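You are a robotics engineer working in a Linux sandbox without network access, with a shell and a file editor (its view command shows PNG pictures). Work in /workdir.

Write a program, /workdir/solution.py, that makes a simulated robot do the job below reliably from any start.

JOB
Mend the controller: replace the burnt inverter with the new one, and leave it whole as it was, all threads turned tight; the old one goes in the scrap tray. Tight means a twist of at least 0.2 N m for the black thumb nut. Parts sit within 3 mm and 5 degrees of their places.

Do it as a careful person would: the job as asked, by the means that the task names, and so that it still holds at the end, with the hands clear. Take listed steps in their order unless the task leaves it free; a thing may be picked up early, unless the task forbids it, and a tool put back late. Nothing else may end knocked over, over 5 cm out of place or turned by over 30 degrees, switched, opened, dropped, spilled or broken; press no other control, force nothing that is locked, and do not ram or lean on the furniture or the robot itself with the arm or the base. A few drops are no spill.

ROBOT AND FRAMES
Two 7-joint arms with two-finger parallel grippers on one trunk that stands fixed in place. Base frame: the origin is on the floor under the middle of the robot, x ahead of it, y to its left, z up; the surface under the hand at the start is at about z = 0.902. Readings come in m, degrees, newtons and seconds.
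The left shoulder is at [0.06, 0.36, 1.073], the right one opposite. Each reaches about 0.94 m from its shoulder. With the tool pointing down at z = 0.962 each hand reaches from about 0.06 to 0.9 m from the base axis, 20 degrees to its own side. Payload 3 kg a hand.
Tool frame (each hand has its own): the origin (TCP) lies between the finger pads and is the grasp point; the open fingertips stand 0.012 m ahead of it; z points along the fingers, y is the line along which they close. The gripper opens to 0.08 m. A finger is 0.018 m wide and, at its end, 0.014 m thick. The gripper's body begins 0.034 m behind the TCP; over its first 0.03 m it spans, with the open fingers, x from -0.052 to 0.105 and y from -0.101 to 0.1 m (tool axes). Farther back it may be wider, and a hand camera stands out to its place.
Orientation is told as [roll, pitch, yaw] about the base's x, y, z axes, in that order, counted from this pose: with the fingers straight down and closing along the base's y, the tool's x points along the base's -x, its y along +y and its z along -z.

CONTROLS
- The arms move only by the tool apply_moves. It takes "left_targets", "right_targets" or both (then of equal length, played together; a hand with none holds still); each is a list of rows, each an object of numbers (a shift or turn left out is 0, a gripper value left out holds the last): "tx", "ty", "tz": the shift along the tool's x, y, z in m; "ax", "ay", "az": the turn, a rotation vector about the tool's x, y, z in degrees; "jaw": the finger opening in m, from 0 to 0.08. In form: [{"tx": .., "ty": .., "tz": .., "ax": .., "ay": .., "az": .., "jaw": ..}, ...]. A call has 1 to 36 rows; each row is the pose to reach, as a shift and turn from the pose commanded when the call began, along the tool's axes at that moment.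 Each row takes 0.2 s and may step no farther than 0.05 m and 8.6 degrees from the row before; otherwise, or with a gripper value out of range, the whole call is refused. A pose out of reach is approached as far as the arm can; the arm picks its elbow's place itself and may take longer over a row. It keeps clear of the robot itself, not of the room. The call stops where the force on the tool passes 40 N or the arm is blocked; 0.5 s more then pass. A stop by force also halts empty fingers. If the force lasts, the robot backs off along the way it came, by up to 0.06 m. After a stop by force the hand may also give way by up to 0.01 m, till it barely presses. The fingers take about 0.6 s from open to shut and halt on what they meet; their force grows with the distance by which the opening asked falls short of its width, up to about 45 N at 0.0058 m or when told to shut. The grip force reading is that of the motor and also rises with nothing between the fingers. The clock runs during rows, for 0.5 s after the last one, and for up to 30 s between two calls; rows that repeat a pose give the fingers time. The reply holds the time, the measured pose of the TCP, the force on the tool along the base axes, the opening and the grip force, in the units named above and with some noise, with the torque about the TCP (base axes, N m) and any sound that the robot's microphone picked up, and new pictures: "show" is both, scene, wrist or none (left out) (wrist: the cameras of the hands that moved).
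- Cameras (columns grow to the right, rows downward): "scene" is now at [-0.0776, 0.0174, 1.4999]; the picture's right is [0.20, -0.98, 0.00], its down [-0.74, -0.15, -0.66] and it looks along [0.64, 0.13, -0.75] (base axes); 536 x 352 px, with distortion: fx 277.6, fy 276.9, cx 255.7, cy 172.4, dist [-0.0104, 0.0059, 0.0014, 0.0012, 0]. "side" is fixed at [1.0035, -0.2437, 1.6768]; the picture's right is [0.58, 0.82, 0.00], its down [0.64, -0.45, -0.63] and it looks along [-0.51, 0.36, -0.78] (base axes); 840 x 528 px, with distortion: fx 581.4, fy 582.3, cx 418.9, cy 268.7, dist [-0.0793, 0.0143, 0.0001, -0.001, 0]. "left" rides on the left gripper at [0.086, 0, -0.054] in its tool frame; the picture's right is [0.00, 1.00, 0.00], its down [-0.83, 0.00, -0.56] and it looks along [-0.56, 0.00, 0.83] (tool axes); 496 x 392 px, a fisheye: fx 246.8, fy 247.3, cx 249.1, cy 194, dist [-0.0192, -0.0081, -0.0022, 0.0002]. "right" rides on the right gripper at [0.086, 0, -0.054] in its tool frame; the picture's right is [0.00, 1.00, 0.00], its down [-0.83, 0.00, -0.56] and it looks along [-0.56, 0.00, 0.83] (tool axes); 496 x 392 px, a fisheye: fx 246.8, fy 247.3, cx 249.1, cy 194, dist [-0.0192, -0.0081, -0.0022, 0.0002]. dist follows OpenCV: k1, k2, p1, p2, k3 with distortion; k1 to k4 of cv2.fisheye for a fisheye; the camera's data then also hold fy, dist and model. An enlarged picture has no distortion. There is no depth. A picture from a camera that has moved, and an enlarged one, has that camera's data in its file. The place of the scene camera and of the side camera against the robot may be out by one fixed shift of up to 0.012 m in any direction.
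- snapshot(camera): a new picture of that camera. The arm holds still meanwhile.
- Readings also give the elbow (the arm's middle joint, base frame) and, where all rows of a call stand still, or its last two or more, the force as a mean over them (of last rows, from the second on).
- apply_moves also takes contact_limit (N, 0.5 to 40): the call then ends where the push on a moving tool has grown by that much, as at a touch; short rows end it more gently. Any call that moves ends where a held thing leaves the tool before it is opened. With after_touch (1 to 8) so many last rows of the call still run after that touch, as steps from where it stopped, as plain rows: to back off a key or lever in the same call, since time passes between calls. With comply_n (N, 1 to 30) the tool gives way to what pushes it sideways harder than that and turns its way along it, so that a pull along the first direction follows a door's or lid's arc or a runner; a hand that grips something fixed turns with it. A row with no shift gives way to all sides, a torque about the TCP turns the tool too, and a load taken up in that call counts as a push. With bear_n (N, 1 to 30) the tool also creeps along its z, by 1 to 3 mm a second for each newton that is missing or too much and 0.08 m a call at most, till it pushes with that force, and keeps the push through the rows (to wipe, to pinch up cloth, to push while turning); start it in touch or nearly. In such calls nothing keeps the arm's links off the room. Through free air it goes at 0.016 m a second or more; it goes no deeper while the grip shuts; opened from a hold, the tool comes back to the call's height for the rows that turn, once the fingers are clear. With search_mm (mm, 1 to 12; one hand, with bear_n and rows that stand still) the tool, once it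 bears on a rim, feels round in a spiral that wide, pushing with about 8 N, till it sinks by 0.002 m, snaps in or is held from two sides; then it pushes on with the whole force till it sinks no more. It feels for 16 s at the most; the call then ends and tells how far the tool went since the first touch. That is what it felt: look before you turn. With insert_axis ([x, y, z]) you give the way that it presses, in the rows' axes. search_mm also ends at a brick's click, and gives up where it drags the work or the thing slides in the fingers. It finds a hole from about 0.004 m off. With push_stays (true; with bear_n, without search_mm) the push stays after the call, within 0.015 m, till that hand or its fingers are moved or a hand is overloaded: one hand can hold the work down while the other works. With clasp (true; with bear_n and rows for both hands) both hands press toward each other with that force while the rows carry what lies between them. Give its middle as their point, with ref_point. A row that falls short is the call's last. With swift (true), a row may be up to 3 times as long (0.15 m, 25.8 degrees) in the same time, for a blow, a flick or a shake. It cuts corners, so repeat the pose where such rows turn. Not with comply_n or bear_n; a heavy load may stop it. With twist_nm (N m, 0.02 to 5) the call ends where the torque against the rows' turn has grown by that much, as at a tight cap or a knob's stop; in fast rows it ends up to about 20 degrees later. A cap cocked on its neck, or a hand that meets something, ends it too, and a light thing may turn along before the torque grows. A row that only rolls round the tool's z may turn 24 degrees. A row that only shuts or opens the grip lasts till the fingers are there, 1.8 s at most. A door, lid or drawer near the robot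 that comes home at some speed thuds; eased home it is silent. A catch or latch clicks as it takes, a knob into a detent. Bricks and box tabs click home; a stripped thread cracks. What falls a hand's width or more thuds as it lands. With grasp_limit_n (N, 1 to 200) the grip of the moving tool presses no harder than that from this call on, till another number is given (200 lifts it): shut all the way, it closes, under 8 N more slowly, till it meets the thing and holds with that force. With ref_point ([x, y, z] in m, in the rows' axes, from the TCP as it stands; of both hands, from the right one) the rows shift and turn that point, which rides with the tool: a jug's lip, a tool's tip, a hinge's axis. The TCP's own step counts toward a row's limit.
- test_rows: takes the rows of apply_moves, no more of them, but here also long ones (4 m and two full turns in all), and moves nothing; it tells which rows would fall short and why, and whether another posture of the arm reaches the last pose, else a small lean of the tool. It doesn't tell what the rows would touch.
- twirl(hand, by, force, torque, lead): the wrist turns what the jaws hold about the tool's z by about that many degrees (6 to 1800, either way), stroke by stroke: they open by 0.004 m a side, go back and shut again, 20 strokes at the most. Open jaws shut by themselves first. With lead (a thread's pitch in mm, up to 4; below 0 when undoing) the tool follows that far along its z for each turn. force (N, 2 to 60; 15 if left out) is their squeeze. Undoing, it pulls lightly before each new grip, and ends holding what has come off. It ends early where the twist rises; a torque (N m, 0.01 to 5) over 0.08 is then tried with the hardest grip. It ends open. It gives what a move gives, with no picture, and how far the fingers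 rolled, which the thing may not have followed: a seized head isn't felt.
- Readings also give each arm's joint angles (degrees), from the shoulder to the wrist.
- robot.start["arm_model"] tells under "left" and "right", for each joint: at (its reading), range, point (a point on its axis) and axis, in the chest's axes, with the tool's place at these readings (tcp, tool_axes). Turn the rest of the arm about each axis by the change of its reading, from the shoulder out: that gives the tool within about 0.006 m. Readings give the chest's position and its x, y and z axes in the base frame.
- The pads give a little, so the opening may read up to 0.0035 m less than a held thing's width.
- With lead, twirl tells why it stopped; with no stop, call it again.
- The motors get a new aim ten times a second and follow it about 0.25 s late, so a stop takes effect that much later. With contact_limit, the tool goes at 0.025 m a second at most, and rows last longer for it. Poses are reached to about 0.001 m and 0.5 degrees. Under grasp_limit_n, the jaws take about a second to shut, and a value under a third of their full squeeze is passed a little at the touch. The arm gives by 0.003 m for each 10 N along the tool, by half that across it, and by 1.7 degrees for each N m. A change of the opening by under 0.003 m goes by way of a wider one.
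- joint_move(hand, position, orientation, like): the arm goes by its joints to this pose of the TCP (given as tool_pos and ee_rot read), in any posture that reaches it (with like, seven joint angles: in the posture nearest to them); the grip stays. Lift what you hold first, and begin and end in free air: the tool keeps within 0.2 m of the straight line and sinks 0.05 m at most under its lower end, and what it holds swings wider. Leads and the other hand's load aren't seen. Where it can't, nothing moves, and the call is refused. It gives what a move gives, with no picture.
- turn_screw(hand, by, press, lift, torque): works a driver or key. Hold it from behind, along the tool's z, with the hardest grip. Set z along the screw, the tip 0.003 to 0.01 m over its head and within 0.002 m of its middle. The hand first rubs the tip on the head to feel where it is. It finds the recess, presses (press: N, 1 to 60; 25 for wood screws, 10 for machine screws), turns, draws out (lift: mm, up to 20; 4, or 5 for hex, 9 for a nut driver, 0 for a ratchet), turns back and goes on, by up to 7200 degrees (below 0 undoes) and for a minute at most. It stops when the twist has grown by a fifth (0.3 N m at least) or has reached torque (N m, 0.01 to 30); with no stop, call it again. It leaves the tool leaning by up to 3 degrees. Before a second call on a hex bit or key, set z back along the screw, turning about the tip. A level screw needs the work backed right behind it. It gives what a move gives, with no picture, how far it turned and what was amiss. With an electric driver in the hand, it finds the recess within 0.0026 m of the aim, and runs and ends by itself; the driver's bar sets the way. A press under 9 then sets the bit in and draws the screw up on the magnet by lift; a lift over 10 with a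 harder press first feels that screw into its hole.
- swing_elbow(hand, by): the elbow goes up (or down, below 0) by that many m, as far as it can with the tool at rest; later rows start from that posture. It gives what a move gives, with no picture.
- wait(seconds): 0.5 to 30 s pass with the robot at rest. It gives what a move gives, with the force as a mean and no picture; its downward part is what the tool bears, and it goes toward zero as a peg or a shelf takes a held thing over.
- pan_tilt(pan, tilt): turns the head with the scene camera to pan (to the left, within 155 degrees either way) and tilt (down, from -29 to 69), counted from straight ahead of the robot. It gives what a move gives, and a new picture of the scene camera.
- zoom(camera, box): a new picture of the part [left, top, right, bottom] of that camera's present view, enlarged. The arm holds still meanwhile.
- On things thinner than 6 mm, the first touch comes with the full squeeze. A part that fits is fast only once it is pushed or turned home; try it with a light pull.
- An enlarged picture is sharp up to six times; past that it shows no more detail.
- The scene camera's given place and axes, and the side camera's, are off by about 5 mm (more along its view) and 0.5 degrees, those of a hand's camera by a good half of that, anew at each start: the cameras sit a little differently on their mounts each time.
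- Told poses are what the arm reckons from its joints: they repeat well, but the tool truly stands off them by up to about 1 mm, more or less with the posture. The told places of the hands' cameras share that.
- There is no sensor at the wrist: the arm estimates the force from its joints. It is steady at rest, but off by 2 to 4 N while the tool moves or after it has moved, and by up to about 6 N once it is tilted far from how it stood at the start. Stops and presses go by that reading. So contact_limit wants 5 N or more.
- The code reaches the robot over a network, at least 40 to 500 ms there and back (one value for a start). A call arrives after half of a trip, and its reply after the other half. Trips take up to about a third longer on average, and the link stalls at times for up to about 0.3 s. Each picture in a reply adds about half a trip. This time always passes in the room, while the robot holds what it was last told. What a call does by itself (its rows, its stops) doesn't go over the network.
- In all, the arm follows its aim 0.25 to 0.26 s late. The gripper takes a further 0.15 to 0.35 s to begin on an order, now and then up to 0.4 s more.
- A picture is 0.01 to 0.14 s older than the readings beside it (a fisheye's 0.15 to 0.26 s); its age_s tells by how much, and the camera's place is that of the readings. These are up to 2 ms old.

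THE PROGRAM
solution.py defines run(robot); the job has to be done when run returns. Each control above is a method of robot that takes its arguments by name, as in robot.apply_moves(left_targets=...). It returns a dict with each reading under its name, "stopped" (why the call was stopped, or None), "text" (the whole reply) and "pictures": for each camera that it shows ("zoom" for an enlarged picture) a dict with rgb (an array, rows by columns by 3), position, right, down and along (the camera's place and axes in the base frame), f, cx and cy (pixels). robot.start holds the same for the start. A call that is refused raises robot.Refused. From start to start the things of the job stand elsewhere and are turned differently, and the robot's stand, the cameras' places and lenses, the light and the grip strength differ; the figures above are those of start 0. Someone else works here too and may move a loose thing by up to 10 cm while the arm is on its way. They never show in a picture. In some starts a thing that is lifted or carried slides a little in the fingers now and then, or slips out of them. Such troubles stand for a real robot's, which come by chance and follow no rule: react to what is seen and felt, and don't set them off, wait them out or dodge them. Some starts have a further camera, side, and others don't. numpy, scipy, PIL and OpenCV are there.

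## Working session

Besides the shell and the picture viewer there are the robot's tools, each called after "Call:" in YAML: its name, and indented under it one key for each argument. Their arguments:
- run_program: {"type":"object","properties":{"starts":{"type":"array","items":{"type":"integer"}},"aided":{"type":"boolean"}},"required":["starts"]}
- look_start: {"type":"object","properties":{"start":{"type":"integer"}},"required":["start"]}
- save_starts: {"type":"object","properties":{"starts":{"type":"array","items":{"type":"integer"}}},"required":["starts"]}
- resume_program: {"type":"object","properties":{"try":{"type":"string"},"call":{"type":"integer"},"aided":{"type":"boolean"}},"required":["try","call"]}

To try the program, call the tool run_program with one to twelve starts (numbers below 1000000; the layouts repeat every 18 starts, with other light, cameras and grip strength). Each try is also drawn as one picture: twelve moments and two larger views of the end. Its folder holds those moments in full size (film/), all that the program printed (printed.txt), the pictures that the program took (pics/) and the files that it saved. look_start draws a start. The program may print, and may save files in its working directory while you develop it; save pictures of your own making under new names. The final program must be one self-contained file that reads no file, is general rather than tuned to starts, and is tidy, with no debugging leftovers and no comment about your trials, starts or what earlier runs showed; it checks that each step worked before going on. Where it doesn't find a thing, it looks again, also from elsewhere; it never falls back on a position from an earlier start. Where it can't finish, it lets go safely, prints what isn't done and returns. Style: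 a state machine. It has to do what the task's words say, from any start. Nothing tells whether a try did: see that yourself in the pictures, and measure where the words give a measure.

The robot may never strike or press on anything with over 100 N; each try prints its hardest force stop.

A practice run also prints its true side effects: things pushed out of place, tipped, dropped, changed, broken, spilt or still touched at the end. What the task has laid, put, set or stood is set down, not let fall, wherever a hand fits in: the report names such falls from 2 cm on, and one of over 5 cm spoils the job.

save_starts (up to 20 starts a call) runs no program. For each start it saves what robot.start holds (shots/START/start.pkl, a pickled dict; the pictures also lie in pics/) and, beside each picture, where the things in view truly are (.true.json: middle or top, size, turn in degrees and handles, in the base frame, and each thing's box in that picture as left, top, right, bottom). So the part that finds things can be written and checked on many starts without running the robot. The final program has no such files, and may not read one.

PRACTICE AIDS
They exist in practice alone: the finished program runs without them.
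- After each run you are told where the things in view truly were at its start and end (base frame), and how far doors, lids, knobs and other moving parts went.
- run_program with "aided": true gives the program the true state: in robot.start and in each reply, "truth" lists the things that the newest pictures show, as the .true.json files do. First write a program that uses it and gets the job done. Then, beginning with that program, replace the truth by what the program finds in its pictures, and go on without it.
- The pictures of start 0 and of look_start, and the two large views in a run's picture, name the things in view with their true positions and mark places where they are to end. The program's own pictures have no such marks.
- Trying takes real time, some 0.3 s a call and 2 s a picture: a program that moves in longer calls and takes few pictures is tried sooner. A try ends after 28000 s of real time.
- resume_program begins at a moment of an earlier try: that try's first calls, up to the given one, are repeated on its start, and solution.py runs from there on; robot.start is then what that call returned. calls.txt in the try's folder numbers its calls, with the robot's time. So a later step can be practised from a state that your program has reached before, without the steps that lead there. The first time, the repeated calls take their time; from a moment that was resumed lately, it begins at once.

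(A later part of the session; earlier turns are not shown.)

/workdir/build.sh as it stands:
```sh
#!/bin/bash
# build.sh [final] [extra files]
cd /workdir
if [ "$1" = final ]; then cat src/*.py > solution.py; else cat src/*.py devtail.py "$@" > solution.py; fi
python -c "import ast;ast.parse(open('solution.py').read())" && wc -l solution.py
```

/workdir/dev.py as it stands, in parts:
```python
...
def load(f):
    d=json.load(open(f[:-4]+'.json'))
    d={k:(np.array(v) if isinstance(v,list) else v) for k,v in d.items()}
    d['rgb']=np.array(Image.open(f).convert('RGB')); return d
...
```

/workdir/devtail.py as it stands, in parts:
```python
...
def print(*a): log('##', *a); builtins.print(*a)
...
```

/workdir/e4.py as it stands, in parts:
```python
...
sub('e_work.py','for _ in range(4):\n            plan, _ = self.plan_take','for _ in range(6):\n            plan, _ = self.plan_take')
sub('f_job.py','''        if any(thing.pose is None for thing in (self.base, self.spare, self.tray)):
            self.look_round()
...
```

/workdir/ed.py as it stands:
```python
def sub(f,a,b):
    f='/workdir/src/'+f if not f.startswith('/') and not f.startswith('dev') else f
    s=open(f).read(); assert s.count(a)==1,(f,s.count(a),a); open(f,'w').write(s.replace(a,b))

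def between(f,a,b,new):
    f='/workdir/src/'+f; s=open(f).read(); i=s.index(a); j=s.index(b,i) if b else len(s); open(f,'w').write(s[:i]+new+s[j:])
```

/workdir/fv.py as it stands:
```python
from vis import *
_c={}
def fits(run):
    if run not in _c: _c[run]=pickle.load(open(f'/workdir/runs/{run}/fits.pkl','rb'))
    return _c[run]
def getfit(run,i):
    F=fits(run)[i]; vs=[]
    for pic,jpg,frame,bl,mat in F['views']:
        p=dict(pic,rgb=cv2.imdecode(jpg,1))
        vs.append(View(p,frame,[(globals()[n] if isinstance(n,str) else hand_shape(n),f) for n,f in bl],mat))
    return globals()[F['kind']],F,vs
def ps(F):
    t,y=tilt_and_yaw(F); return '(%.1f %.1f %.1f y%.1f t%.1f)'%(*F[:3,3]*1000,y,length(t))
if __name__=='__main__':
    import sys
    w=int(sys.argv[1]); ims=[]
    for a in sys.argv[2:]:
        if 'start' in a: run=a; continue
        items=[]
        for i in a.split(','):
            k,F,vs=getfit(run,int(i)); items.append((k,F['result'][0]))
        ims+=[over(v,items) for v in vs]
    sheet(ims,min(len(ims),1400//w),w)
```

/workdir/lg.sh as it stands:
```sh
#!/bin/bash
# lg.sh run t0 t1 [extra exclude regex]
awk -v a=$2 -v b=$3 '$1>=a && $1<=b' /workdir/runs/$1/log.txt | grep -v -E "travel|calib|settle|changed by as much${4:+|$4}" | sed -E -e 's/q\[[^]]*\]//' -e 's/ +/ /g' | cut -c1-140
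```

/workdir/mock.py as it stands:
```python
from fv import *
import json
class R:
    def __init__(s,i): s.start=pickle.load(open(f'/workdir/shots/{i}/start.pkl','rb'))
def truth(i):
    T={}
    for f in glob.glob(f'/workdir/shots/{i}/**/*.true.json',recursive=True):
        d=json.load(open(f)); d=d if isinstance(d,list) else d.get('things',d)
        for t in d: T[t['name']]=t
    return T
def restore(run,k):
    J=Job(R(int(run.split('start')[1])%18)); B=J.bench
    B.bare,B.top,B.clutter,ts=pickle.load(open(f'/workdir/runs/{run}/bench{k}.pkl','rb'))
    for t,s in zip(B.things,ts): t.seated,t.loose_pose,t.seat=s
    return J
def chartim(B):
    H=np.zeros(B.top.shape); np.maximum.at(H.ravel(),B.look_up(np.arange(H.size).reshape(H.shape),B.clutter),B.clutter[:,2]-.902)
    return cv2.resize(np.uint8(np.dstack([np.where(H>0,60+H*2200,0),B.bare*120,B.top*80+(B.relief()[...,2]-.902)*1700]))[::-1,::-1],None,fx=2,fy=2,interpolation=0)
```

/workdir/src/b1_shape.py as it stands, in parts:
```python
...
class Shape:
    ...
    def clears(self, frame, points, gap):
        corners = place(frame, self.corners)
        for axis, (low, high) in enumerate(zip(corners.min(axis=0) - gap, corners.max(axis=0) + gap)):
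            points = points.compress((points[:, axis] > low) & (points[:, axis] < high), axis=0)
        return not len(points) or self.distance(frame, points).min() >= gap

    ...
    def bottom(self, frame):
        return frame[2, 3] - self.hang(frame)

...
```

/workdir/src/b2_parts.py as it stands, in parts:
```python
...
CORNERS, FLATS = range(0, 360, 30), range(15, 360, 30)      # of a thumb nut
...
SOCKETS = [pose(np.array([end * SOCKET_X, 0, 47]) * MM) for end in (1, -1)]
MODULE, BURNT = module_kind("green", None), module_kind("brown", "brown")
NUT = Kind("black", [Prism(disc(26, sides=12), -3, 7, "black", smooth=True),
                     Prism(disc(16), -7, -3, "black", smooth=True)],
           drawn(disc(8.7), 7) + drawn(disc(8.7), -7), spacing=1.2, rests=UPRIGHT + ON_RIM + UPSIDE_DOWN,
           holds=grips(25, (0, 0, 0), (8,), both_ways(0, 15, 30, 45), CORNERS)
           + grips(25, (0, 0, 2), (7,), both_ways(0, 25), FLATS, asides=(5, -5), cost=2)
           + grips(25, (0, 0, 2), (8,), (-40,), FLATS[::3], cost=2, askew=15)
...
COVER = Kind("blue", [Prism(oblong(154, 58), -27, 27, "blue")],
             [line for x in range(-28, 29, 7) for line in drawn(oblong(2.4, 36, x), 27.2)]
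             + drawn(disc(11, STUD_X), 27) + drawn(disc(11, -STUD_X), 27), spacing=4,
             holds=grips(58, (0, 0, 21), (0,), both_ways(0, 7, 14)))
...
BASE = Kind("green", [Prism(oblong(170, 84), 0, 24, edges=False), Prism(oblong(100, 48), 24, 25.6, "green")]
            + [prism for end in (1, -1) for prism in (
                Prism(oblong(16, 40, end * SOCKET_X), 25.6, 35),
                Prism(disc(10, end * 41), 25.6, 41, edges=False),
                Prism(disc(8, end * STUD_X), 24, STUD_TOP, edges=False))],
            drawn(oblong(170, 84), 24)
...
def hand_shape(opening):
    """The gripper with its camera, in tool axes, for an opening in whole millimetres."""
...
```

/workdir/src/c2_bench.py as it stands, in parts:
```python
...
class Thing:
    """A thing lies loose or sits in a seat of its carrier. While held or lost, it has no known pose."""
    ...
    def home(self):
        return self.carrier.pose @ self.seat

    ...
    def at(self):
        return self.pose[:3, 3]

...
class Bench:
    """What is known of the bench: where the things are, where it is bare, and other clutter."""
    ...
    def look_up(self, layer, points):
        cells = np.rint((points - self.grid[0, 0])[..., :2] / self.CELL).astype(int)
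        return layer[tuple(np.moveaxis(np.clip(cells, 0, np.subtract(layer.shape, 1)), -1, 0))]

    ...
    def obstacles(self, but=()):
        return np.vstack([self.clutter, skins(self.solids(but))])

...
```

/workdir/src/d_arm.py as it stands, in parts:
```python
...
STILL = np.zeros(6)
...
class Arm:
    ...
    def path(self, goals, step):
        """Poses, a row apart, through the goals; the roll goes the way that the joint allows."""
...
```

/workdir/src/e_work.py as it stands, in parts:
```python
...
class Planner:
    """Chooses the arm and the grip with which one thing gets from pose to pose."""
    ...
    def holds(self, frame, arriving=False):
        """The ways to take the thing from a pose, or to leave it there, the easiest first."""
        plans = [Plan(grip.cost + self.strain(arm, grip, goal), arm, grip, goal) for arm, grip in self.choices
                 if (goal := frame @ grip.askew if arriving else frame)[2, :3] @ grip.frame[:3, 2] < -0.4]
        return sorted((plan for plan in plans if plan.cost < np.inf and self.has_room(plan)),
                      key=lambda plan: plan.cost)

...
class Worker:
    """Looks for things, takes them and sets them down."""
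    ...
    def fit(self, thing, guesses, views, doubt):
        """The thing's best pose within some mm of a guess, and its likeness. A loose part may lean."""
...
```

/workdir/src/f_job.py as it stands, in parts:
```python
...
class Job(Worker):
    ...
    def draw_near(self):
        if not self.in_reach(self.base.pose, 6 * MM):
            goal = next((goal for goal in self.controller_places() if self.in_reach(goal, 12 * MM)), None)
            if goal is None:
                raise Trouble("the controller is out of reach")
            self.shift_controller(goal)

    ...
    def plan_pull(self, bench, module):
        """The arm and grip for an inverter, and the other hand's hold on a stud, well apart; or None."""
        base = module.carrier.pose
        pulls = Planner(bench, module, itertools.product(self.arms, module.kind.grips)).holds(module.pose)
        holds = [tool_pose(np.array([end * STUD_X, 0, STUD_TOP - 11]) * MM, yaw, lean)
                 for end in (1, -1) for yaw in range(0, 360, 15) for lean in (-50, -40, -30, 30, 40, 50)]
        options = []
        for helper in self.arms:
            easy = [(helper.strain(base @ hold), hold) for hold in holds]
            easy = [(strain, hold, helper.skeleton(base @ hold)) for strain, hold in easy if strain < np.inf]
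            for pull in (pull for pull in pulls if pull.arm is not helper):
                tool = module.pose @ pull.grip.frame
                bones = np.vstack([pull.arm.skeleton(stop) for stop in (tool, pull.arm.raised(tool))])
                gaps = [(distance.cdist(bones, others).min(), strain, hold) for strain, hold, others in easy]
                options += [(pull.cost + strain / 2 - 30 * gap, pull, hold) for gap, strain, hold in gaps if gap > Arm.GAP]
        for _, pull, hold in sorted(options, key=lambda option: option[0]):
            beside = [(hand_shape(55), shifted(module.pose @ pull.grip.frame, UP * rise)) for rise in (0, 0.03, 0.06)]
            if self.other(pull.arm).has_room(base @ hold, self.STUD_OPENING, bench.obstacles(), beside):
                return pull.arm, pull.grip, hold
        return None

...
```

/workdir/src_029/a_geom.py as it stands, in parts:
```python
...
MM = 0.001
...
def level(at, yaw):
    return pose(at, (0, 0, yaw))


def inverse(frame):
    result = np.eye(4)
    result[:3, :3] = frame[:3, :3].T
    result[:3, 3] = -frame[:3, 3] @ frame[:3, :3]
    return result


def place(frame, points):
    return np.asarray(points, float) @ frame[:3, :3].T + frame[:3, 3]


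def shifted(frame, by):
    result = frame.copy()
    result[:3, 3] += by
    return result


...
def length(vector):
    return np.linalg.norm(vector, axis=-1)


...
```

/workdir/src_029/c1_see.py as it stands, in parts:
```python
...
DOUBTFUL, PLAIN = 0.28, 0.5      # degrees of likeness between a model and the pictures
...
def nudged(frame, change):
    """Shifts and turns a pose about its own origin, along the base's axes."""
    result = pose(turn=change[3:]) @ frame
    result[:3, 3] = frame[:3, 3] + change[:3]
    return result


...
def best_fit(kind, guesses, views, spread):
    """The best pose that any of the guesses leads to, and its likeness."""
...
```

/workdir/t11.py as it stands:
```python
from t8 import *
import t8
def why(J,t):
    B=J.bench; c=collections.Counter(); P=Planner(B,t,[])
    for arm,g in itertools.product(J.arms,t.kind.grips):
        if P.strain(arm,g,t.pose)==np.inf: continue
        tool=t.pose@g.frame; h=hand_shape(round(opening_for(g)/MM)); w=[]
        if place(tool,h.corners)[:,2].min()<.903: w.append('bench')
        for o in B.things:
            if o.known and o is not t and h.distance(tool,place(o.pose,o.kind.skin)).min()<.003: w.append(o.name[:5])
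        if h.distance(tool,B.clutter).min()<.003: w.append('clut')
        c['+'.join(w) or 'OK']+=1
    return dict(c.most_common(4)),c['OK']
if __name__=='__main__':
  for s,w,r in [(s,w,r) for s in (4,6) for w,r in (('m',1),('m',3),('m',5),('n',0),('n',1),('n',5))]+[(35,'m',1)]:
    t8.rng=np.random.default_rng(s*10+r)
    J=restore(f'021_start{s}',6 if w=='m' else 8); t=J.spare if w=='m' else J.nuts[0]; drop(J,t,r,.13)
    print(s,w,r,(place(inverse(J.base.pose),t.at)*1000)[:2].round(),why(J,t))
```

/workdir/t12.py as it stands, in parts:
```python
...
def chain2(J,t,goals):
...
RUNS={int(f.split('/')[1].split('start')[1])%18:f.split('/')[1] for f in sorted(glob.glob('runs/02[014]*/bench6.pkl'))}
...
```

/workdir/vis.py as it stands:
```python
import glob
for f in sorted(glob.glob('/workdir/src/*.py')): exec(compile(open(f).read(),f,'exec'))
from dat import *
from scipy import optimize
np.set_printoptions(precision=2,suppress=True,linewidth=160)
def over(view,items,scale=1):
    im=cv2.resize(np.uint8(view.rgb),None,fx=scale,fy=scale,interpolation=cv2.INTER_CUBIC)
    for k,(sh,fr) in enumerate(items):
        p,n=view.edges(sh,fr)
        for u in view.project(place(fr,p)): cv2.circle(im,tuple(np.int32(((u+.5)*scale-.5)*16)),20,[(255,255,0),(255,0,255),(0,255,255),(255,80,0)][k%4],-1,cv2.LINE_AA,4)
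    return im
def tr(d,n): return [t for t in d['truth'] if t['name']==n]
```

```bash
cd /workdir && export OMP_NUM_THREADS=1; python fv.py 340 032_start57 64 65; ./lg.sh 032_start67 590 740 'NUT|HOLDER|n1 v2|COVER' | cut -c1-130; echo; ./lg.sh 032_start68 1235 1305 'HOLDER|n1 v2|COVER' | cut -c1-130; grep COVER runs/032_start57/log.txt | tail -5 | cut -c1-130
```

```text
 598.7 lower l (711.5 53.4 968.2 y-56.4 t39.9) w50.8 F[ 1.3 -1.6 -0.9]
 603.2 seize l (711.2 53.0 968.6 y-56.3 t40.4) w37.6 F[ 2.3 -1.3 0.7]
 606.9 >> heard: pop
 615.8 STATE put the burnt inverter in the scrap tray cpu 64
 615.8 ## put the burnt inverter in the scrap tray: there is no room to set the burnt inverter down
 622.7 touch True l (711.3 52.7 973.7 y-56.2 t40.4) w37.6 F[ 1.6 -1.9 -1.1] dz 71.7
 626.7 let_go l (704.6 64.0 1054.1 y-56.3 t40.4) w50.5 F[ 0.3 -1.6 -2.9]
 664.8 fit#91 BASE n7 v2 (703.9 63.0 900.8 y124.0 t0.0) like 0.68 err [-1.08 -0.96 -1.16] yaw -56.0 tilt 0
 671.8 fit#93 MODULE n7 v2 (801.0 323.4 923.0 y162.1 t0.0) like 0.62 err [ 0.04 -1.56 -0.02] yaw -18.0 tilt 0
 694.2 fit#99 TRAY n7 v2 (808.7 -165.0 916.8 y90.3 t0.0) like 0.60 err [-1.31 -0.01 -2.15] yaw -90.0 tilt 0
 704.4 fit#100 BURNT n7 v2 (713.3 45.1 954.3 y121.3 t0.4) like 0.44 err [-1.74 -1.91 0.33] yaw -56.0 tilt 4
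 715.1 STATE put the burnt inverter in the scrap tray cpu 78
 723.5 fit#104 BURNT n7 v2 (714.6 46.5 954.6 y124.3 t3.9) like 0.52 err [-0.44 -0.46 0.62] yaw -56.0 tilt 4
 731.4 lower r (712.7 47.6 973.4 y124.1 t10.7) w50.8 F[-2.4 -1.5 1. ]
 734.6 seize r (712.8 46.8 973.7 y123.7 t10.7) w37.4 F[-0.5 -2. 0.9]

1240.9 lower l (629.7 89.2 916.4 y-29.9 t0.2) w38.0 F[ 0.9 -1.3 -1.8]
1246.5 seize l (629.1 88.5 916.5 y-29.9 t0.4) w24.8 F[ 0.7 0.2 -2.8]
1256.3 fit#140 NUT n6 v1 (0.4 0.1 7.2 y68.9 t179.8) like 0.77 
1256.3 load True [0.43 0.07 7.17] (725.8 45.0 1019.6 y-12.7 t0.1) err [ 0.85 1. -0.37] yaw 47.0 tilt 0
1260.1 lower l (726.0 43.6 1015.8 y-44.4 t0.4) w24.8 F[ 1.3 -2.3 -3. ]
1260.1 fit#141 NUT n6 v1 (0.4 0.1 7.2 y68.9 t179.8) like 0.78 
1260.1 load True [0.43 0.07 7.17] (725.8 43.9 1008.6 y-13.7 t0.1) err [ 0.75 0.91 -0.37] yaw 46.0 tilt 0
1264.3 touch True l (725.9 43.8 1001.5 y-43.9 t0.3) w24.8 F[ 2.3 0.2 -0.9] dz 4.0
1267.5 let_go l (726.1 44.1 1023.0 y-43.9 t0.3) w38.0 F[ 0.9 -0.7 -3.3]
1273.7 fit#143 NUT n7 v2 (725.8 44.3 994.1 y-13.6 t0.1) like 0.65 err [0.77 1.32 0.1 ] yaw 46.0 tilt 0
1279.1 lower l (725.6 44.5 1002.4 y46.2 t0.2) w38.0 F[ 2.2 -0.2 -1.4]
1283.3 stroke l (724.7 44.2 1001.5 y165.4 t0.3) w25.6 F[ 1.9 -5.2 -3. ]
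1290.3 stroke l (725.2 43.3 1000.7 y165.5 t0.2) w23.8 F[-0.8 -3.1 -1.9]
1297.3 stroke l (724.7 42.7 1000.0 y165.8 t0.2) w23.8 F[-0.4 -3.7 -2.7]
1304.1 stop: stopped in row 20 (left hand): the held thing left the tool; the commanded pose is now the
1304.1 ## do the nuts up tight: stopped in row 20 (left hand): the held thing left the tool; the commanded pose is now the measure
 840.1    fit#76 COVER n1 v2 (626.5 55.9 965.4 y92.2 t9.2) like 0.43 err [-7.46 -3.11 -2.6 ] yaw -86.0 tilt 25
 962.2    fit#87 COVER n7 v2 (625.6 56.3 964.8 y92.1 t6.5) like 0.40 err [-8.42 -2.72 -3.23] yaw -86.0 tilt 25
 962.2    fit#88 COVER n1 v2 (626.2 56.3 964.9 y92.1 t8.2) like 0.41 err [-7.77 -2.68 -3.07] yaw -86.0 tilt 25
1086.9    fit#99 COVER n7 v2 (625.9 56.1 963.5 y92.0 t6.5) like 0.41 err [-8.15 -2.93 -4.5 ] yaw -86.0 tilt 25
1086.9    fit#100 COVER n1 v2 (626.3 56.1 963.6 y92.0 t7.7) like 0.41 err [-7.73 -2.93 -4.37] yaw -86.0 tilt 25
```

View /workdir/v/m.png

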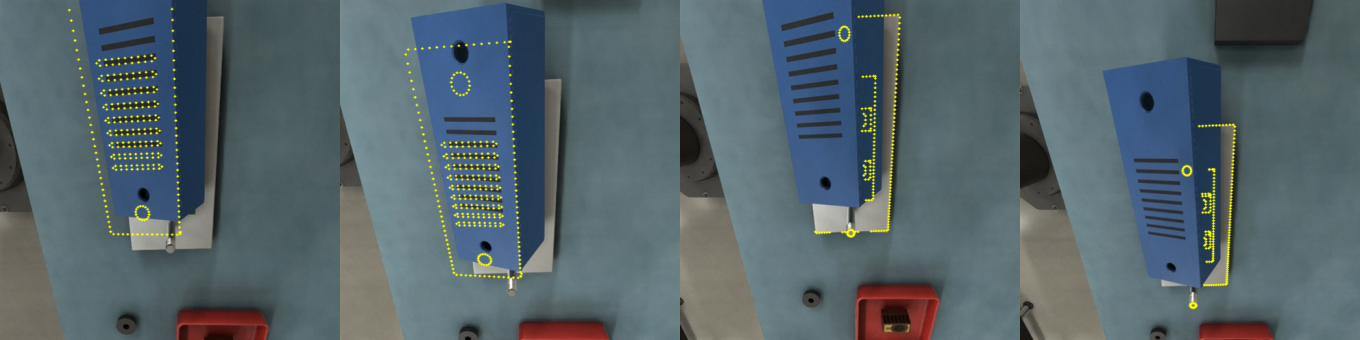

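```bash
cd /workdir && cat > e5.py <<'E'
from ed import *
between('e_work.py','        while kind.grips and not thing.seated:','        sunk =','''        dice = np.random.default_rng(0)
        while kind.grips and not thing.seated:
            scatter = [0.08 * kind.radius] * 3 + [8 + 6 * swing] * 2 + [swing]
            changes = dice.normal(0, scatter, (30 if 0.1 < alike < PLAIN else 0, 6))
            tilted, more_alike = best_fit(kind, [nudged(frame, change) for change in (STILL, *changes)], views,
                                          (3, 3, 5, 3 + 2 * swing, 3 + 2 * swing, 2 * swing))
            if more_alike <= 1.2 * alike:
                break
            frame, alike = tilted, more_alike
''')
E
cp src/e_work.py /tmp/e_old.py; cat > t16.py <<'E'
from mock import *
import time,sys
from multiprocessing import Pool
cv2.setNumThreads(1)
TN=dict(NUT='black thumb nut', COVER='blue controller cover', MODULE='inverter', BURNT='burnt inverter')
def cases():
    out=[]
    for f in sorted(glob.glob('runs/02[24]*/fits.pkl')+glob.glob('runs/032*/fits.pkl')):
        run=f.split('/')[1]; n=0
        for i,F in enumerate(pickle.load(open(f,'rb'))):
            if F['kind'] in TN and len(F['guesses'])in(7,9) and len(F['views'])==2 and F['truth']:
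                ts=[t for t in F['truth'] if t['name']==TN[F['kind']] and length(F['guesses'][0][:3,3]-t['centre'])<.05]
                g=np.degrees(np.arccos(np.clip(F['guesses'][0][2,2],-1,1)))
                if ts and 7<abs(ts[0]['tilt']-g)<50 and n<3: out.append((run,i,ts[0])); n+=1
    return out
def one(c):
    run,i,t=c; k,F,vs=getfit(run,i); W=Worker.__new__(Worker); W.bench=Bench([]); t0=time.time()
    fr,a=W.fit(Thing('x',k),F['guesses'],vs,F['spread'][0])
    return '%s %d %s like %.2f err %.1f tilt %.0f/%d %.0fs'%(run,i,F['kind'],a,length(fr[:3,3]-t['centre'])*1000,np.degrees(np.arccos(np.clip(fr[2,2],-1,1))),t['tilt'],time.time()-t0)
import os
if not os.path.exists('/tmp/c16.pkl'): pickle.dump(cases(),open('/tmp/c16.pkl','wb'))
with Pool(2) as p:
    for l in p.imap(one,pickle.load(open('/tmp/c16.pkl','rb'))): print(l,flush=True)
E
export OMP_NUM_THREADS=1; python t16.py > /tmp/a; python e5.py; python t16.py | cut -d' ' -f4- > /tmp/b; paste /tmp/a /tmp/b
```

```text
022_start18 80 MODULE like 0.40 err 41.8 tilt 22/0 1s	like 0.40 err 41.8 tilt 22/0 5s
022_start34 60 BURNT like 0.42 err 2.0 tilt 14/13 3s	like 0.43 err 2.1 tilt 14/13 8s
032_start57 62 COVER like 0.27 err 26.8 tilt 7/25 5s	like 0.83 err 0.6 tilt 25/25 8s
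032_start57 75 COVER like 0.41 err 9.5 tilt 6/25 1s	like 0.79 err 1.8 tilt 25/25 5s
032_start57 87 COVER like 0.40 err 9.5 tilt 6/25 1s	like 0.77 err 0.6 tilt 25/25 4s
```

```bash
cd /workdir && cat > t17.py <<'E'
from t12 import *
def one(r):
    J=restore(r,1); t0=time.time(); o=[]
    def sh(goal): o.append('shift%s'%((goal-J.base.pose)[:2,3]*1000).round()); J.base.pose=goal
    J.shift_controller=sh; J.draw_near(); bp=J.base.pose
    for seat in SOCKETS:
        base=Thing('c',BASE); base.pose=bp; ms=[Thing('i',BURNT,base,s) for s in SOCKETS]; m=ms[seat is SOCKETS[1]]
        a,g,h=J.plan_pull(Bench([base,*ms]),m)
        o.append('%s w%.0f lean %.0f clear %.0f'%(a.name[0],g.width*1000,np.degrees(np.arcsin(g.frame[2,0])),(hand_shape(51).bottom(g.frame)+.021)*1000))
    return '%2d %s %.0fs'%(int(r.split('start')[1])%18,' | '.join(o),time.time()-t0)
with Pool(2) as p:
    for l in p.imap(one,[RUNS[k] for k in sorted(RUNS)]): print(l,flush=True)
E
export OMP_NUM_THREADS=1; python t17.py
```

```text
 0 l w38 lean -10 clear 27 | r w38 lean -10 clear 27 1s
 1 l w38 lean -10 clear 27 | r w38 lean -10 clear 27 1s
 2 l w38 lean -10 clear 27 | r w38 lean -10 clear 27 1s
 3 l w38 lean -10 clear 27 | r w38 lean -10 clear 27 1s
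 4 l w38 lean -10 clear 27 | r w38 lean -10 clear 27 1s
 5 l w38 lean -10 clear 27 | r w38 lean -10 clear 27 1s
 6 l w38 lean -10 clear 27 | r w38 lean -10 clear 27 1s
 7 l w38 lean -10 clear 27 | r w38 lean -10 clear 27 1s
 8 l w38 lean -10 clear 27 | r w38 lean -10 clear 27 1s
 9 r w38 lean -30 clear 15 | r w38 lean -10 clear 27 1s
10 l w38 lean -10 clear 27 | r w38 lean -10 clear 27 1s
11 l w38 lean -10 clear 27 | r w38 lean -10 clear 27 1s
12 l w38 lean -10 clear 27 | r w38 lean -10 clear 27 1s
13 shift[-35.   0.] | l w38 lean -10 clear 27 | l w38 lean -40 clear 1 1s
14 l w38 lean -10 clear 27 | l w38 lean -30 clear 15 1s
15 l w38 lean -10 clear 27 | r w38 lean -10 clear 27 1s
16 l w38 lean -10 clear 27 | r w38 lean -10 clear 27 1s
17 l w38 lean -10 clear 27 | r w38 lean -10 clear 27 1s
```

```bash
cd /workdir && cat > e5.py <<'E'
from ed import *
sub('f_job.py','''        pulls = Planner(bench, module, itertools.product(self.arms, module.kind.grips)).holds(module.pose)
''','''        high_grips = [grip for grip in module.kind.grips if hand_shape(55).bottom(grip.frame) > -12 * MM]
        pulls = Planner(bench, module, itertools.product(self.arms, high_grips)).holds(module.pose)
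''')
E
python e5.py; export OMP_NUM_THREADS=1; python t17.py | grep -v "lean -10 clear 27 | r w38 lean -10"; ./lg.sh 032_start59 460 600 'HOLDER|n1 v2|COVER|NUT' | cut -c1-130 | head -20
```

```text
 9 r w38 lean -30 clear 15 | r w38 lean -10 clear 27 0s
14 l w38 lean -10 clear 27 | l w38 lean -30 clear 15 0s
 461.8 ## INJECT burnt inverter (628.6 -27.4 1056.4 y120.2 t0.1)
 463.4 >> heard: thud
 464.8 ## put the burnt inverter in the scrap tray: the burnt inverter slipped out of the fingers
 467.6 let_go r (632.1 -31.2 1095.6 y120.1 t10.0) w13.0 F[3.7 0.7 0.6]
 504.1 fit#48 BASE n7 v2 (630.3 108.9 900.1 y142.4 t0.0) like 0.71 err [ 0.34 -0.08 -1.92] yaw -38.0 tilt 0
 510.3 fit#50 MODULE n7 v2 (730.5 315.2 922.3 y115.2 t0.0) like 0.70 err [-0.5 0.25 -0.7 ] yaw 115.0 tilt 0
 530.3 fit#56 TRAY n7 v2 (653.3 -68.3 918.7 y-171.8 t0.0) like 0.77 err [-0.68 -0.34 -0.29] yaw 8.0 tilt 0
 539.5 fit#57 BURNT n7 v2 (638.7 110.0 948.8 y142.4 t0.0) like 0.04 err [-26.32 193.99 23.83] yaw -150.0 tilt 90
 543.9 fit#59 BURNT n7 v2 (639.0 110.0 949.6 y142.5 t0.0) like 0.04 err [-26.02 194.04 24.65] yaw -150.0 tilt 90
 558.2 fit#62 BURNT n9 v2 (666.0 -85.5 923.0 y30.3 t0.0) like 0.22 err [ 0.99 -1.5 -2.04] yaw -150.0 tilt 90
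 558.2 fit#63 BURNT n15 v2 (665.5 -86.4 922.8 y29.8 t2.7) like 0.24 err [ 0.5 -2.37 -2.22] yaw -150.0 tilt 90
 558.2 fit#64 BURNT n9 v2 (684.3 -96.0 914.2 y126.3 t90.0) like 0.10 err [ 19.31 -11.98 -10.81] yaw -150.0 tilt 90
 558.2 fit#65 BURNT n15 v2 (680.4 -97.3 914.1 y148.2 t79.3) like 0.12 err [ 15.4 -13.26 -10.86] yaw -150.0 tilt 90
 558.2 fit#66 BURNT n9 v2 (677.1 -80.4 915.3 y28.7 t90.0) like 0.16 err [12.15 3.56 -9.7 ] yaw -150.0 tilt 90
 558.2 fit#67 BURNT n15 v2 (677.7 -79.8 912.0 y23.5 t94.1) like 0.18 err [ 12.65 4.18 -13. ] yaw -150.0 tilt 90
 558.2 fit#68 BURNT n9 v2 (665.1 -83.7 924.7 y29.9 t90.0) like 0.50 err [ 0.06 0.32 -0.26] yaw -150.0 tilt 90
 558.2 fit#70 BURNT n9 v2 (666.2 -85.2 924.1 y29.2 t90.0) like 0.21 err [ 1.17 -1.19 -0.86] yaw -150.0 tilt 90
 558.2 fit#71 BURNT n15 v2 (666.0 -85.4 924.3 y30.4 t90.0) like 0.23 err [ 0.98 -1.44 -0.73] yaw -150.0 tilt 90
 558.2 fit#72 BURNT n9 v2 (662.6 -91.3 926.1 y29.0 t0.0) like 0.14 err [-2.44 -7.28 1.11] yaw -150.0 tilt 90
 558.2 fit#73 BURNT n15 v2 (667.6 -89.3 930.6 y-178.3 t177.2) like 0.21 err [ 2.6 -5.25 5.59] yaw -150.0 tilt 90
```

```bash
cd /workdir && export OMP_NUM_THREADS=1; python t17.py | grep shift; python - <<'E'
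from mock import *
for i in range(18):
    T=truth(i); f=lambda n:'%s y%4d t%2d'%((np.array(T[n]['centre'])*1000).round().astype(int),T[n]['yaw'],T[n].get('tilt',0)) if n in T else '-'
    b=T['motor controller base']; B=level(b['centre'],b['yaw'])
    print(i,f('motor controller base'),'|',f('inverter'),(place(inverse(B),T['inverter']['centre'])*1000)[:2].round(),'|',f('scrap tray'),'|',f('spares holder'))
E
```

```text
13 shift[-39. -22.] | l w38 lean -10 clear 27 | r w38 lean -10 clear 27 4s
0 [600  50 950] y -98 t 0 | [696  91 923] y-119 t 0 [-54.  89.] | [ 707 -143  919] y 160 t 0 | [700 190 909] y -90 t 0
1 [672   1 950] y-125 t 0 | [740 140 923] y-100 t 0 [-153.  -24.] | [ 710 -215  919] y -90 t 0 | [700 190 909] y -90 t 0
2 [643   3 950] y -79 t 0 | [822  -2 923] y -25 t 0 [ 39. 175.] | [ 710 -215  919] y -90 t 0 | [700 190 909] y -90 t 0
3 [645  21 950] y -88 t 0 | [748 122 923] y  38 t 0 [-97. 106.] | [ 710 -215  919] y -90 t 0 | [700 190 909] y -90 t 0
4 [719 -12 950] y -94 t 0 | [593 173 923] y -21 t 0 [-176. -139.] | [ 710 -215  919] y -90 t 0 | [700 190 909] y -90 t 0
5 [631 109 950] y -37 t 0 | [731 315 923] y 115 t 0 [-44. 225.] | [653 -68 919] y   8 t 0 | [700 240 909] y -90 t 0
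6 [692  47 950] y -92 t 0 | [781 -20 923] y -23 t 0 [64. 91.] | [ 710 -165  919] y -90 t 0 | [700 240 909] y -90 t 0
7 [756   7 950] y -93 t 0 | [811 153 923] y -34 t 0 [-149.   47.] | [ 800 -193  919] y   8 t 0 | [750 140 909] y -90 t 0
8 [661  49 950] y -53 t 0 | [544 193 923] y-148 t 0 [-185.   -7.] | [ 685 -146  919] y 172 t 0 | [700 190 909] y -90 t 0
9 [ 741 -114  950] y -91 t 0 | [659 -48 923] y -19 t 0 [-65. -83.] | [ 760 -315  919] y -90 t 0 | [750  90 909] y -90 t 0
10 [622  71 950] y-103 t 0 | [798  90 923] y 148 t 0 [-58. 167.] | [ 710 -115  919] y -90 t 0 | [700 290 909] y -90 t 0
11 [663  -1 950] y -65 t 0 | [618 145 923] y-121 t 0 [-151.   21.] | [ 710 -215  919] y -90 t 0 | [700 190 909] y -90 t 0
12 [664  41 950] y -91 t 0 | [830  -5 923] y -65 t 0 [ 43. 167.] | [ 715 -134  919] y   0 t 0 | [700 190 909] y -90 t 0
13 [737  63 950] y -56 t 0 | [801 325 923] y -18 t 0 [-181.  200.] | [ 810 -165  919] y -90 t 0 | -
14 [739 101 950] y-103 t 0 | [759 342 923] y-130 t 0 [-239.  -35.] | [ 760 -165  919] y -90 t 0 | [750 240 909] y -90 t 0
15 [648  60 950] y -54 t 0 | [795  19 923] y  20 t 0 [120.  95.] | [ 710 -115  919] y -90 t 0 | [700 290 909] y -90 t 0
16 [651 136 950] y-109 t 0 | [841 101 923] y 118 t 0 [-29. 191.] | [ 710 -115  919] y -90 t 0 | [700 290 909] y -90 t 0
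17 [652   8 950] y -49 t 0 | [632 197 910] y -46 t90 [-156.  109.] | [ 710 -215  919] y -90 t 0 | [700 190 909] y -90 t 0
```

```bash
cd /workdir && cat > t18.py <<'E'
from t12 import *
import sys
cv2.setNumThreads(1)
def setup(a):
    L,w,seed=a; rng=np.random.default_rng(L*100+seed)
    J=restore(RUNS[L],dict(m=6,c=7,n=8)[w]); t=dict(m=J.spare,c=J.cover,n=J.nuts[seed%2])[w]; B=J.bench; ob=B.obstacles([t])
    for _ in range(500):
        F=level(t.at+level((0,0,0),rng.uniform(0,360))[:3,0]*rng.uniform(.04,.1),rng.uniform(-30,30))@shifted(t.pose,-t.at)
        if t.kind.clears(F,ob,.012) and B.look_up(B.top,place(F,t.kind.corners)).all(): t.pose=F; break
    return J,t
def one(a):
    J,t=setup(a)
    g=(lambda:[t.home]) if a[1]!='n' else lambda:[t.home@level((0,0,0),y) for y in CORNERS]
    return '%s %s %s %s'%(a,(t.at[:2]*1000).round(),(place(inverse(J.base.pose),t.at)*1000)[:2].round(),chain2(J,t,g))
if __name__=='__main__':
  with Pool(2) as p:
    for l in p.imap(one,eval(sys.argv[1])): print(l,flush=True)
E
export OMP_NUM_THREADS=1; nohup python t18.py "[(L,w,s) for s in (0,1) for w in 'cnm' for L in range(18)]" > /tmp/t18.txt 2>&1 &
cd /workdir; ./build.sh
```

```text
1800 solution.py
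```

Call:
run_program:
  starts: [121,117,122,138,112,114]

```text
start 121: the program ran to its end; ended at 1514 s after 739 calls; force stops 0; side effects: none; picture: runs/033_start121/film.png
truly, at the start (base frame, m): motor controller base middle [0.737, 0.063, 0.95], turned -56.0 degrees; inverter middle [0.801, 0.325, 0.923], turned -18.0 degrees; blue controller cover middle [0.737, 0.063, 0.953], turned -56.0 degrees; black thumb nut middle [0.703, 0.113, 0.987], turned -56.0 degrees; black thumb nut middle [0.77, 0.014, 0.987], turned -56.0 degrees; scrap top [0.81, -0.165, 0.906], turned -90.0 degrees; spares holder middle [0.8, 0.24, 0.909], turned -90.0 degrees; scrap tray middle [0.81, -0.165, 0.919], turned -90.0 degrees; safety goggles middle [0.998, 0.2, 0.939], turned -70.0 degrees
truly, at the end (base frame, m): motor controller base middle [0.736, 0.064, 0.95], turned -56.0 degrees; inverter middle [0.725, 0.081, 0.949], turned -56.0 degrees; inverter middle [0.748, 0.048, 0.949], turned -56.0 degrees; blue controller cover middle [0.736, 0.064, 0.953], turned -56.0 degrees; black thumb nut middle [0.703, 0.114, 0.987], turned 84.0 degrees; black thumb nut middle [0.77, 0.015, 0.987], turned 54.0 degrees; burnt inverter middle [0.809, -0.185, 0.927], turned -120.0 degrees; scrap top [0.81, -0.165, 0.906], turned -90.0 degrees; parts scale tare button middle [0.712, -0.455, 0.921], slid to -0.0 (shut 0.0, open 0.002); parts scale middle [0.798, -0.4, 0.911], turned -90.0 degrees
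truly, parts that move: parts scale tare button slides from 0 (shut) to 2 (open) mm: -0 at the start, -0 to -0 on the way, -0 at the end; left rework bench drawer slides from 0 (shut) to 415 (open) mm: 0 at the start, 0 to 0 on the way, 0 at the end
plug the new inverter in: the new inverter cannot be gripped as it must be
plug the new inverter in: the new inverter cannot be gripped as it must be
plug the new inverter in: the new inverter cannot be gripped as it must be
The controller is mended.

start 117: the program ran to its end; ended at 1242 s after 554 calls; force stops 0; side effects: none; picture: runs/033_start117/film.png
truly, at the start (base frame, m): motor controller base middle [0.741, -0.114, 0.95], turned -91.0 degrees; inverter middle [0.659, -0.048, 0.923], turned -19.0 degrees; blue controller cover middle [0.741, -0.114, 0.953], turned -91.0 degrees; black thumb nut middle [0.742, -0.054, 0.987], turned -91.0 degrees; black thumb nut middle [0.74, -0.174, 0.987], turned -91.0 degrees; scrap top [0.76, -0.315, 0.906], turned -90.0 degrees; spares holder middle [0.75, 0.09, 0.909], turned -90.0 degrees; parts scale tare button middle [0.662, -0.605, 0.921], slid to -0.0 (shut 0.0, open 0.002); scrap tray middle [0.76, -0.315, 0.919], turned -90.0 degrees; parts scale middle [0.748, -0.55, 0.911], turned -90.0 degrees; safety goggles middle [0.948, 0.05, 0.939], turned -70.0 degrees
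truly, at the end (base frame, m): motor controller base middle [0.739, -0.114, 0.95], turned -93.0 degrees; inverter middle [0.74, -0.094, 0.949], turned -93.0 degrees; inverter middle [0.738, -0.133, 0.949], turned -93.0 degrees; blue controller cover middle [0.74, -0.114, 0.953], turned -93.0 degrees; black thumb nut middle [0.743, -0.054, 0.987], turned -126.0 degrees; black thumb nut middle [0.736, -0.174, 0.987], turned 41.0 degrees; burnt inverter middle [0.759, -0.294, 0.927], turned -89.0 degrees; scrap top [0.76, -0.315, 0.906], turned -90.0 degrees; scrap tray middle [0.76, -0.315, 0.919], turned -90.0 degrees; parts scale tare button middle [0.662, -0.605, 0.921], slid to -0.0 (shut 0.0, open 0.002); parts scale middle [0.748, -0.55, 0.911], turned -90.0 degrees
truly, parts that move: parts scale tare button slides from 0 (shut) to 2 (open) mm: -0 at the start, -0 to -0 on the way, -0 at the end; left rework bench drawer slides from 0 (shut) to 415 (open) mm: 0 at the start, 0 to 0 on the way, 0 at the end
plug the new inverter in: the new inverter slipped out of the fingers
The controller is mended.

start 122: the program ran to its end; ended at 1008 s after 501 calls; force stops 0; side effects: none; picture: runs/033_start122/film.png
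truly, at the start (base frame, m): motor controller base middle [0.739, 0.101, 0.95], turned -103.0 degrees; inverter middle [0.759, 0.342, 0.923], turned -130.0 degrees; blue controller cover middle [0.739, 0.101, 0.953], turned -103.0 degrees; black thumb nut middle [0.753, 0.16, 0.987], turned -103.0 degrees; black thumb nut middle [0.726, 0.043, 0.987], turned -103.0 degrees; scrap top [0.76, -0.165, 0.906], turned -90.0 degrees; spares holder middle [0.75, 0.24, 0.909], turned -90.0 degrees; scrap tray middle [0.76, -0.165, 0.919], turned -90.0 degrees; parts scale tare button middle [0.662, -0.455, 0.921], slid to -0.0 (shut 0.0, open 0.002); parts scale middle [0.748, -0.4, 0.911], turned -90.0 degrees
truly, at the end (base frame, m): motor controller base middle [0.741, 0.1, 0.95], turned -102.0 degrees; inverter middle [0.737, 0.08, 0.949], turned -102.0 degrees; blue controller cover middle [0.741, 0.1, 0.953], turned -102.0 degrees; black thumb nut middle [0.754, 0.159, 0.987], turned -20.0 degrees; black thumb nut middle [0.728, 0.041, 0.987], turned 15.0 degrees; burnt inverter middle [0.76, -0.143, 0.927], turned -60.0 degrees; scrap top [0.76, -0.165, 0.906], turned -90.0 degrees; parts scale tare button middle [0.662, -0.455, 0.921], slid to -0.0 (shut 0.0, open 0.002); parts scale middle [0.748, -0.4, 0.911], turned -90.0 degrees; spares holder middle [0.75, 0.24, 0.909], turned -90.0 degrees
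truly, parts that move: parts scale tare button slides from 0 (shut) to 2 (open) mm: -0 at the start, -0 to -0 on the way, -0 at the end; left rework bench drawer slides from 0 (shut) to 415 (open) mm: 0 at the start, 0 to 0 on the way, 0 at the end
The controller is mended.

start 138: the program ran to its end; ended at 1245 s after 618 calls; force stops 0; side effects: none; picture: runs/033_start138/film.png
truly, at the start (base frame, m): motor controller base middle [0.664, 0.041, 0.95], turned -91.0 degrees; inverter middle [0.83, -0.005, 0.923], turned -65.0 degrees; blue controller cover middle [0.664, 0.041, 0.953], turned -91.0 degrees; black thumb nut middle [0.665, 0.101, 0.987], turned -91.0 degrees; black thumb nut middle [0.663, -0.019, 0.987], turned -91.0 degrees; scrap top [0.715, -0.134, 0.906], turned 0.0 degrees; parts scale middle [0.698, -0.45, 0.911], turned -90.0 degrees; parts scale tare button middle [0.612, -0.505, 0.921], slid to -0.0 (shut 0.0, open 0.002); scrap tray middle [0.715, -0.134, 0.919], turned 0.0 degrees; spares holder middle [0.7, 0.19, 0.909], turned -90.0 degrees
truly, at the end (base frame, m): motor controller base middle [0.674, 0.033, 0.95], turned -94.0 degrees; inverter middle [0.673, 0.013, 0.949], turned -95.0 degrees; blue controller cover middle [0.675, 0.033, 0.953], turned -94.0 degrees; black thumb nut middle [0.678, 0.093, 0.987], turned 75.0 degrees; black thumb nut middle [0.67, -0.026, 0.987], turned 15.0 degrees; burnt inverter middle [0.715, -0.133, 0.927], turned -90.0 degrees; scrap top [0.715, -0.134, 0.906], turned 0.0 degrees; parts scale tare button middle [0.612, -0.505, 0.921], slid to -0.0 (shut 0.0, open 0.002); parts scale middle [0.698, -0.45, 0.911], turned -90.0 degrees; spares holder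 middle [0.7, 0.19, 0.909], turned -90.0 degrees
truly, parts that move: parts scale tare button slides from 0 (shut) to 2 (open) mm: -0 at the start, -0 to -0 on the way, -0 at the end; left rework bench drawer slides from 0 (shut) to 415 (open) mm: 0 at the start, 0 to 0 on the way, 0 at the end
take the nuts off: the thumb nut slipped out of the fingers
The controller is mended.

start 112: the program ran to its end; ended at 1076 s after 572 calls; force stops 0; side effects: none; picture: runs/033_start112/film.png
truly, at the start (base frame, m): motor controller base middle [0.719, -0.012, 0.95], turned -94.0 degrees; inverter middle [0.593, 0.173, 0.923], turned -21.0 degrees; blue controller cover middle [0.719, -0.012, 0.953], turned -94.0 degrees; black thumb nut middle [0.723, 0.048, 0.987], turned -94.0 degrees; black thumb nut middle [0.715, -0.071, 0.987], turned -94.0 degrees; scrap top [0.71, -0.215, 0.906], turned -90.0 degrees; scrap tray middle [0.71, -0.215, 0.919], turned -90.0 degrees; spares holder middle [0.7, 0.19, 0.909], turned -90.0 degrees; parts scale middle [0.698, -0.45, 0.911], turned -90.0 degrees; parts scale tare button middle [0.612, -0.505, 0.921], slid to -0.0 (shut 0.0, open 0.002); left rework bench drawer middle [0.696, -0.071, 0.778], slid to 0.0 (shut 0.0, open 0.415)
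truly, at the end (base frame, m): motor controller base middle [0.719, -0.012, 0.95], turned -95.0 degrees; inverter middle [0.718, -0.031, 0.949], turned -94.0 degrees; blue controller cover middle [0.72, -0.012, 0.953], turned -95.0 degrees; black thumb nut middle [0.724, 0.048, 0.987], turned 20.0 degrees; black thumb nut middle [0.714, -0.071, 0.987], turned -38.0 degrees; burnt inverter middle [0.71, -0.194, 0.927], turned -90.0 degrees; scrap top [0.71, -0.215, 0.906], turned -90.0 degrees; parts scale tare button middle [0.612, -0.505, 0.921], slid to -0.0 (shut 0.0, open 0.002); parts scale middle [0.698, -0.45, 0.911], turned -90.0 degrees; scrap tray middle [0.71, -0.215, 0.919], turned -90.0 degrees; spares holder middle [0.7, 0.19, 0.909], turned -90.0 degrees
truly, parts that move: parts scale tare button slides from 0 (shut) to 2 (open) mm: -0 at the start, -0 to -0 on the way, -0 at the end; left rework bench drawer slides from 0 (shut) to 415 (open) mm: 0 at the start, 0 to 0 on the way, 0 at the end
take the cover off: the cover slipped out of the fingers
The controller is mended.

start 114: the program ran to its end; ended at 1042 s after 549 calls; force stops 0; side effects: none; picture: runs/033_start114/film.png
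truly, at the start (base frame, m): motor controller base middle [0.692, 0.047, 0.95], turned -92.0 degrees; inverter middle [0.781, -0.02, 0.923], turned -23.0 degrees; blue controller cover middle [0.692, 0.047, 0.953], turned -92.0 degrees; black thumb nut middle [0.694, 0.107, 0.987], turned -92.0 degrees; black thumb nut middle [0.689, -0.013, 0.987], turned -92.0 degrees; scrap top [0.71, -0.165, 0.906], turned -90.0 degrees; scrap tray middle [0.71, -0.165, 0.919], turned -90.0 degrees; parts scale middle [0.698, -0.4, 0.911], turned -90.0 degrees; spares holder middle [0.7, 0.24, 0.909], turned -90.0 degrees; parts scale tare button middle [0.612, -0.455, 0.921], slid to -0.0 (shut 0.0, open 0.002); safety goggles middle [0.898, 0.2, 0.939], turned -70.0 degrees
truly, at the end (base frame, m): motor controller base middle [0.69, 0.048, 0.95], turned -93.0 degrees; inverter middle [0.689, 0.028, 0.949], turned -93.0 degrees; blue controller cover middle [0.69, 0.048, 0.953], turned -93.0 degrees; black thumb nut middle [0.693, 0.107, 0.987], turned 15.0 degrees; black thumb nut middle [0.687, -0.012, 0.987], turned 50.0 degrees; burnt inverter middle [0.711, -0.145, 0.927], turned -89.0 degrees; scrap top [0.71, -0.165, 0.906], turned -90.0 degrees; parts scale tare button middle [0.612, -0.455, 0.921], slid to -0.0 (shut 0.0, open 0.002); parts scale middle [0.698, -0.4, 0.911], turned -90.0 degrees; spares holder middle [0.7, 0.24, 0.909], turned -90.0 degrees; scrap tray middle [0.71, -0.165, 0.919], turned -90.0 degrees
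truly, parts that move: parts scale tare button slides from 0 (shut) to 2 (open) mm: -0 at the start, -0 to -0 on the way, -0 at the end; left rework bench drawer slides from 0 (shut) to 415 (open) mm: 0 at the start, 0 to 0 on the way, 0 at the end
The controller is mended.
```

```bash
cd /workdir && cp -r src src_033; grep -c . /tmp/t18.txt; grep -E "FAIL|Error" /tmp/t18.txt | sed 's/ | /|/g' | cut -c1-150; cat > t19.py <<'E'
from t12 import *
import sys
def loadall(f):
    o=[]; h=open(f,'rb')
    while True:
        try: o.append(pickle.load(h))
        except EOFError: return o
def rest(run,k,i):
    J=restore(run,k); B=J.bench; B.bare,B.top,B.clutter,ts=loadall(f'runs/{run}/bench{k}.pkl')[i]
    for t,s in zip(B.things,ts): t.seated,t.loose_pose,t.seat=s
    return J
if __name__=='__main__':
  ims=[]
  for i in range(4):
    J=rest('033_start121',6,i); print(ps(J.spare.pose),why(J,J.spare)); ims.append(chartim(J.bench))
  cv2.imwrite('v/m.png',np.hstack(ims[:2])[...,::-1])
E
export OMP_NUM_THREADS=1; python t19.py; ./lg.sh 033_start121 560 1080 'HOLDER|n1 v2|COVER|NUT|TRAY|BASE' | cut -c1-130 | tail -32 | head -24
```

```text
25
FileNotFoundError: [Errno 2] No such file or directory: '/workdir/runs/024_start37/bench7.pkl'
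FileNotFoundError: [Errno 2] No such file or directory: '/workdir/runs/024_start37/bench7.pkl'
(801.4 325.4 923.4 y-17.9 t0.0) ({'cover': 48, 'cover+spare': 2}, 0)
(802.0 325.3 922.8 y-17.9 t0.0) ({'cover': 46, 'OK': 2, 'cover+spare': 2}, 2)
(801.6 325.4 923.5 y162.2 t0.0) ({'cover': 48, 'cover+spare': 2}, 0)
(802.1 325.3 923.1 y162.2 t0.0) ({'cover': 46, 'OK': 2, 'cover+spare': 2}, 2)
 891.8 STATE plug the new inverter in cpu 199
 898.0 fit#89 MODULE n7 v2 (802.0 325.3 922.9 y162.2 t0.0) like 0.58 
 898.0 label same True
 906.9 lower l (802.1 325.6 942.3 y-17.8 t0.2) w50.5 F[ 0.3 -0.9 -0.5]
 912.9 seize l (801.8 324.7 941.3 y-17.8 t0.1) w37.4 F[ 0.2 -1. -1.6]
 925.0 fit#93 MODULE n6 v1 (0.3 0.2 18.3 y-66.0 t179.6) like 0.67 
 925.0 load True [ 0.31 0.2 18.35] (709.9 23.1 1034.2 y123.6 t0.3) 
 931.1 lower l (710.0 23.1 980.4 y-56.3 t0.4) w37.4 F[ 2. -0.6 -1.9]
 931.1 fit#94 MODULE n6 v1 (0.3 0.2 18.3 y-66.0 t179.6) like 0.63 
 931.1 load True [ 0.31 0.2 18.35] (709.9 23.4 962.1 y123.6 t0.2) 
 940.1 >> heard: snap
 940.1 touch False l (710.5 23.2 967.6 y-55.7 t0.3) w37.4 F[-3.8 4.2 17.9] dz 10.3
 944.0 let_go l (709.9 23.1 1012.9 y-55.7 t0.3) w50.4 F[ 1.3 -1.7 -0.5]
 949.1 fit#95 MODULE n7 v2 (710.0 23.5 949.5 y123.9 t0.0) like 0.53 
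 949.1 STATE put the cover on cpu 205
 964.7 lower l (700.4 319.4 950.5 y0.2 t0.4) w71.4 F[ 1.2 -1.1 0.3]
 970.5 seize l (700.2 319.2 949.6 y0.2 t0.3) w57.8 F[ 0.7 -1. 0.6]
 981.9 load True [-0.07 0.21 20.77] (699.8 39.5 1039.0 y123.8 t0.3) 
 987.7 lower l (698.3 39.4 998.2 y-56.3 t0.2) w57.8 F[ 0.2 -0.8 -1.7]
 987.7 load True [-0.08 0.17 20.72] (698.4 39.5 977.5 y123.7 t0.3) 
 997.1 touch True l (699.0 39.9 973.6 y-56.3 t0.3) w57.8 F[ 0.8 -1.1 -1.6] dz 4.6
1007.7 let_go l (699.0 39.9 1023.4 y-56.3 t0.3) w70.8 F[ 0.4 -2.6 -2.4]
1011.5 STATE do the nuts up tight cpu 210
1027.5 lower l (690.0 220.1 916.7 y-60.7 t0.2) w37.8 F[ 0.9 -1. 0.3]
```

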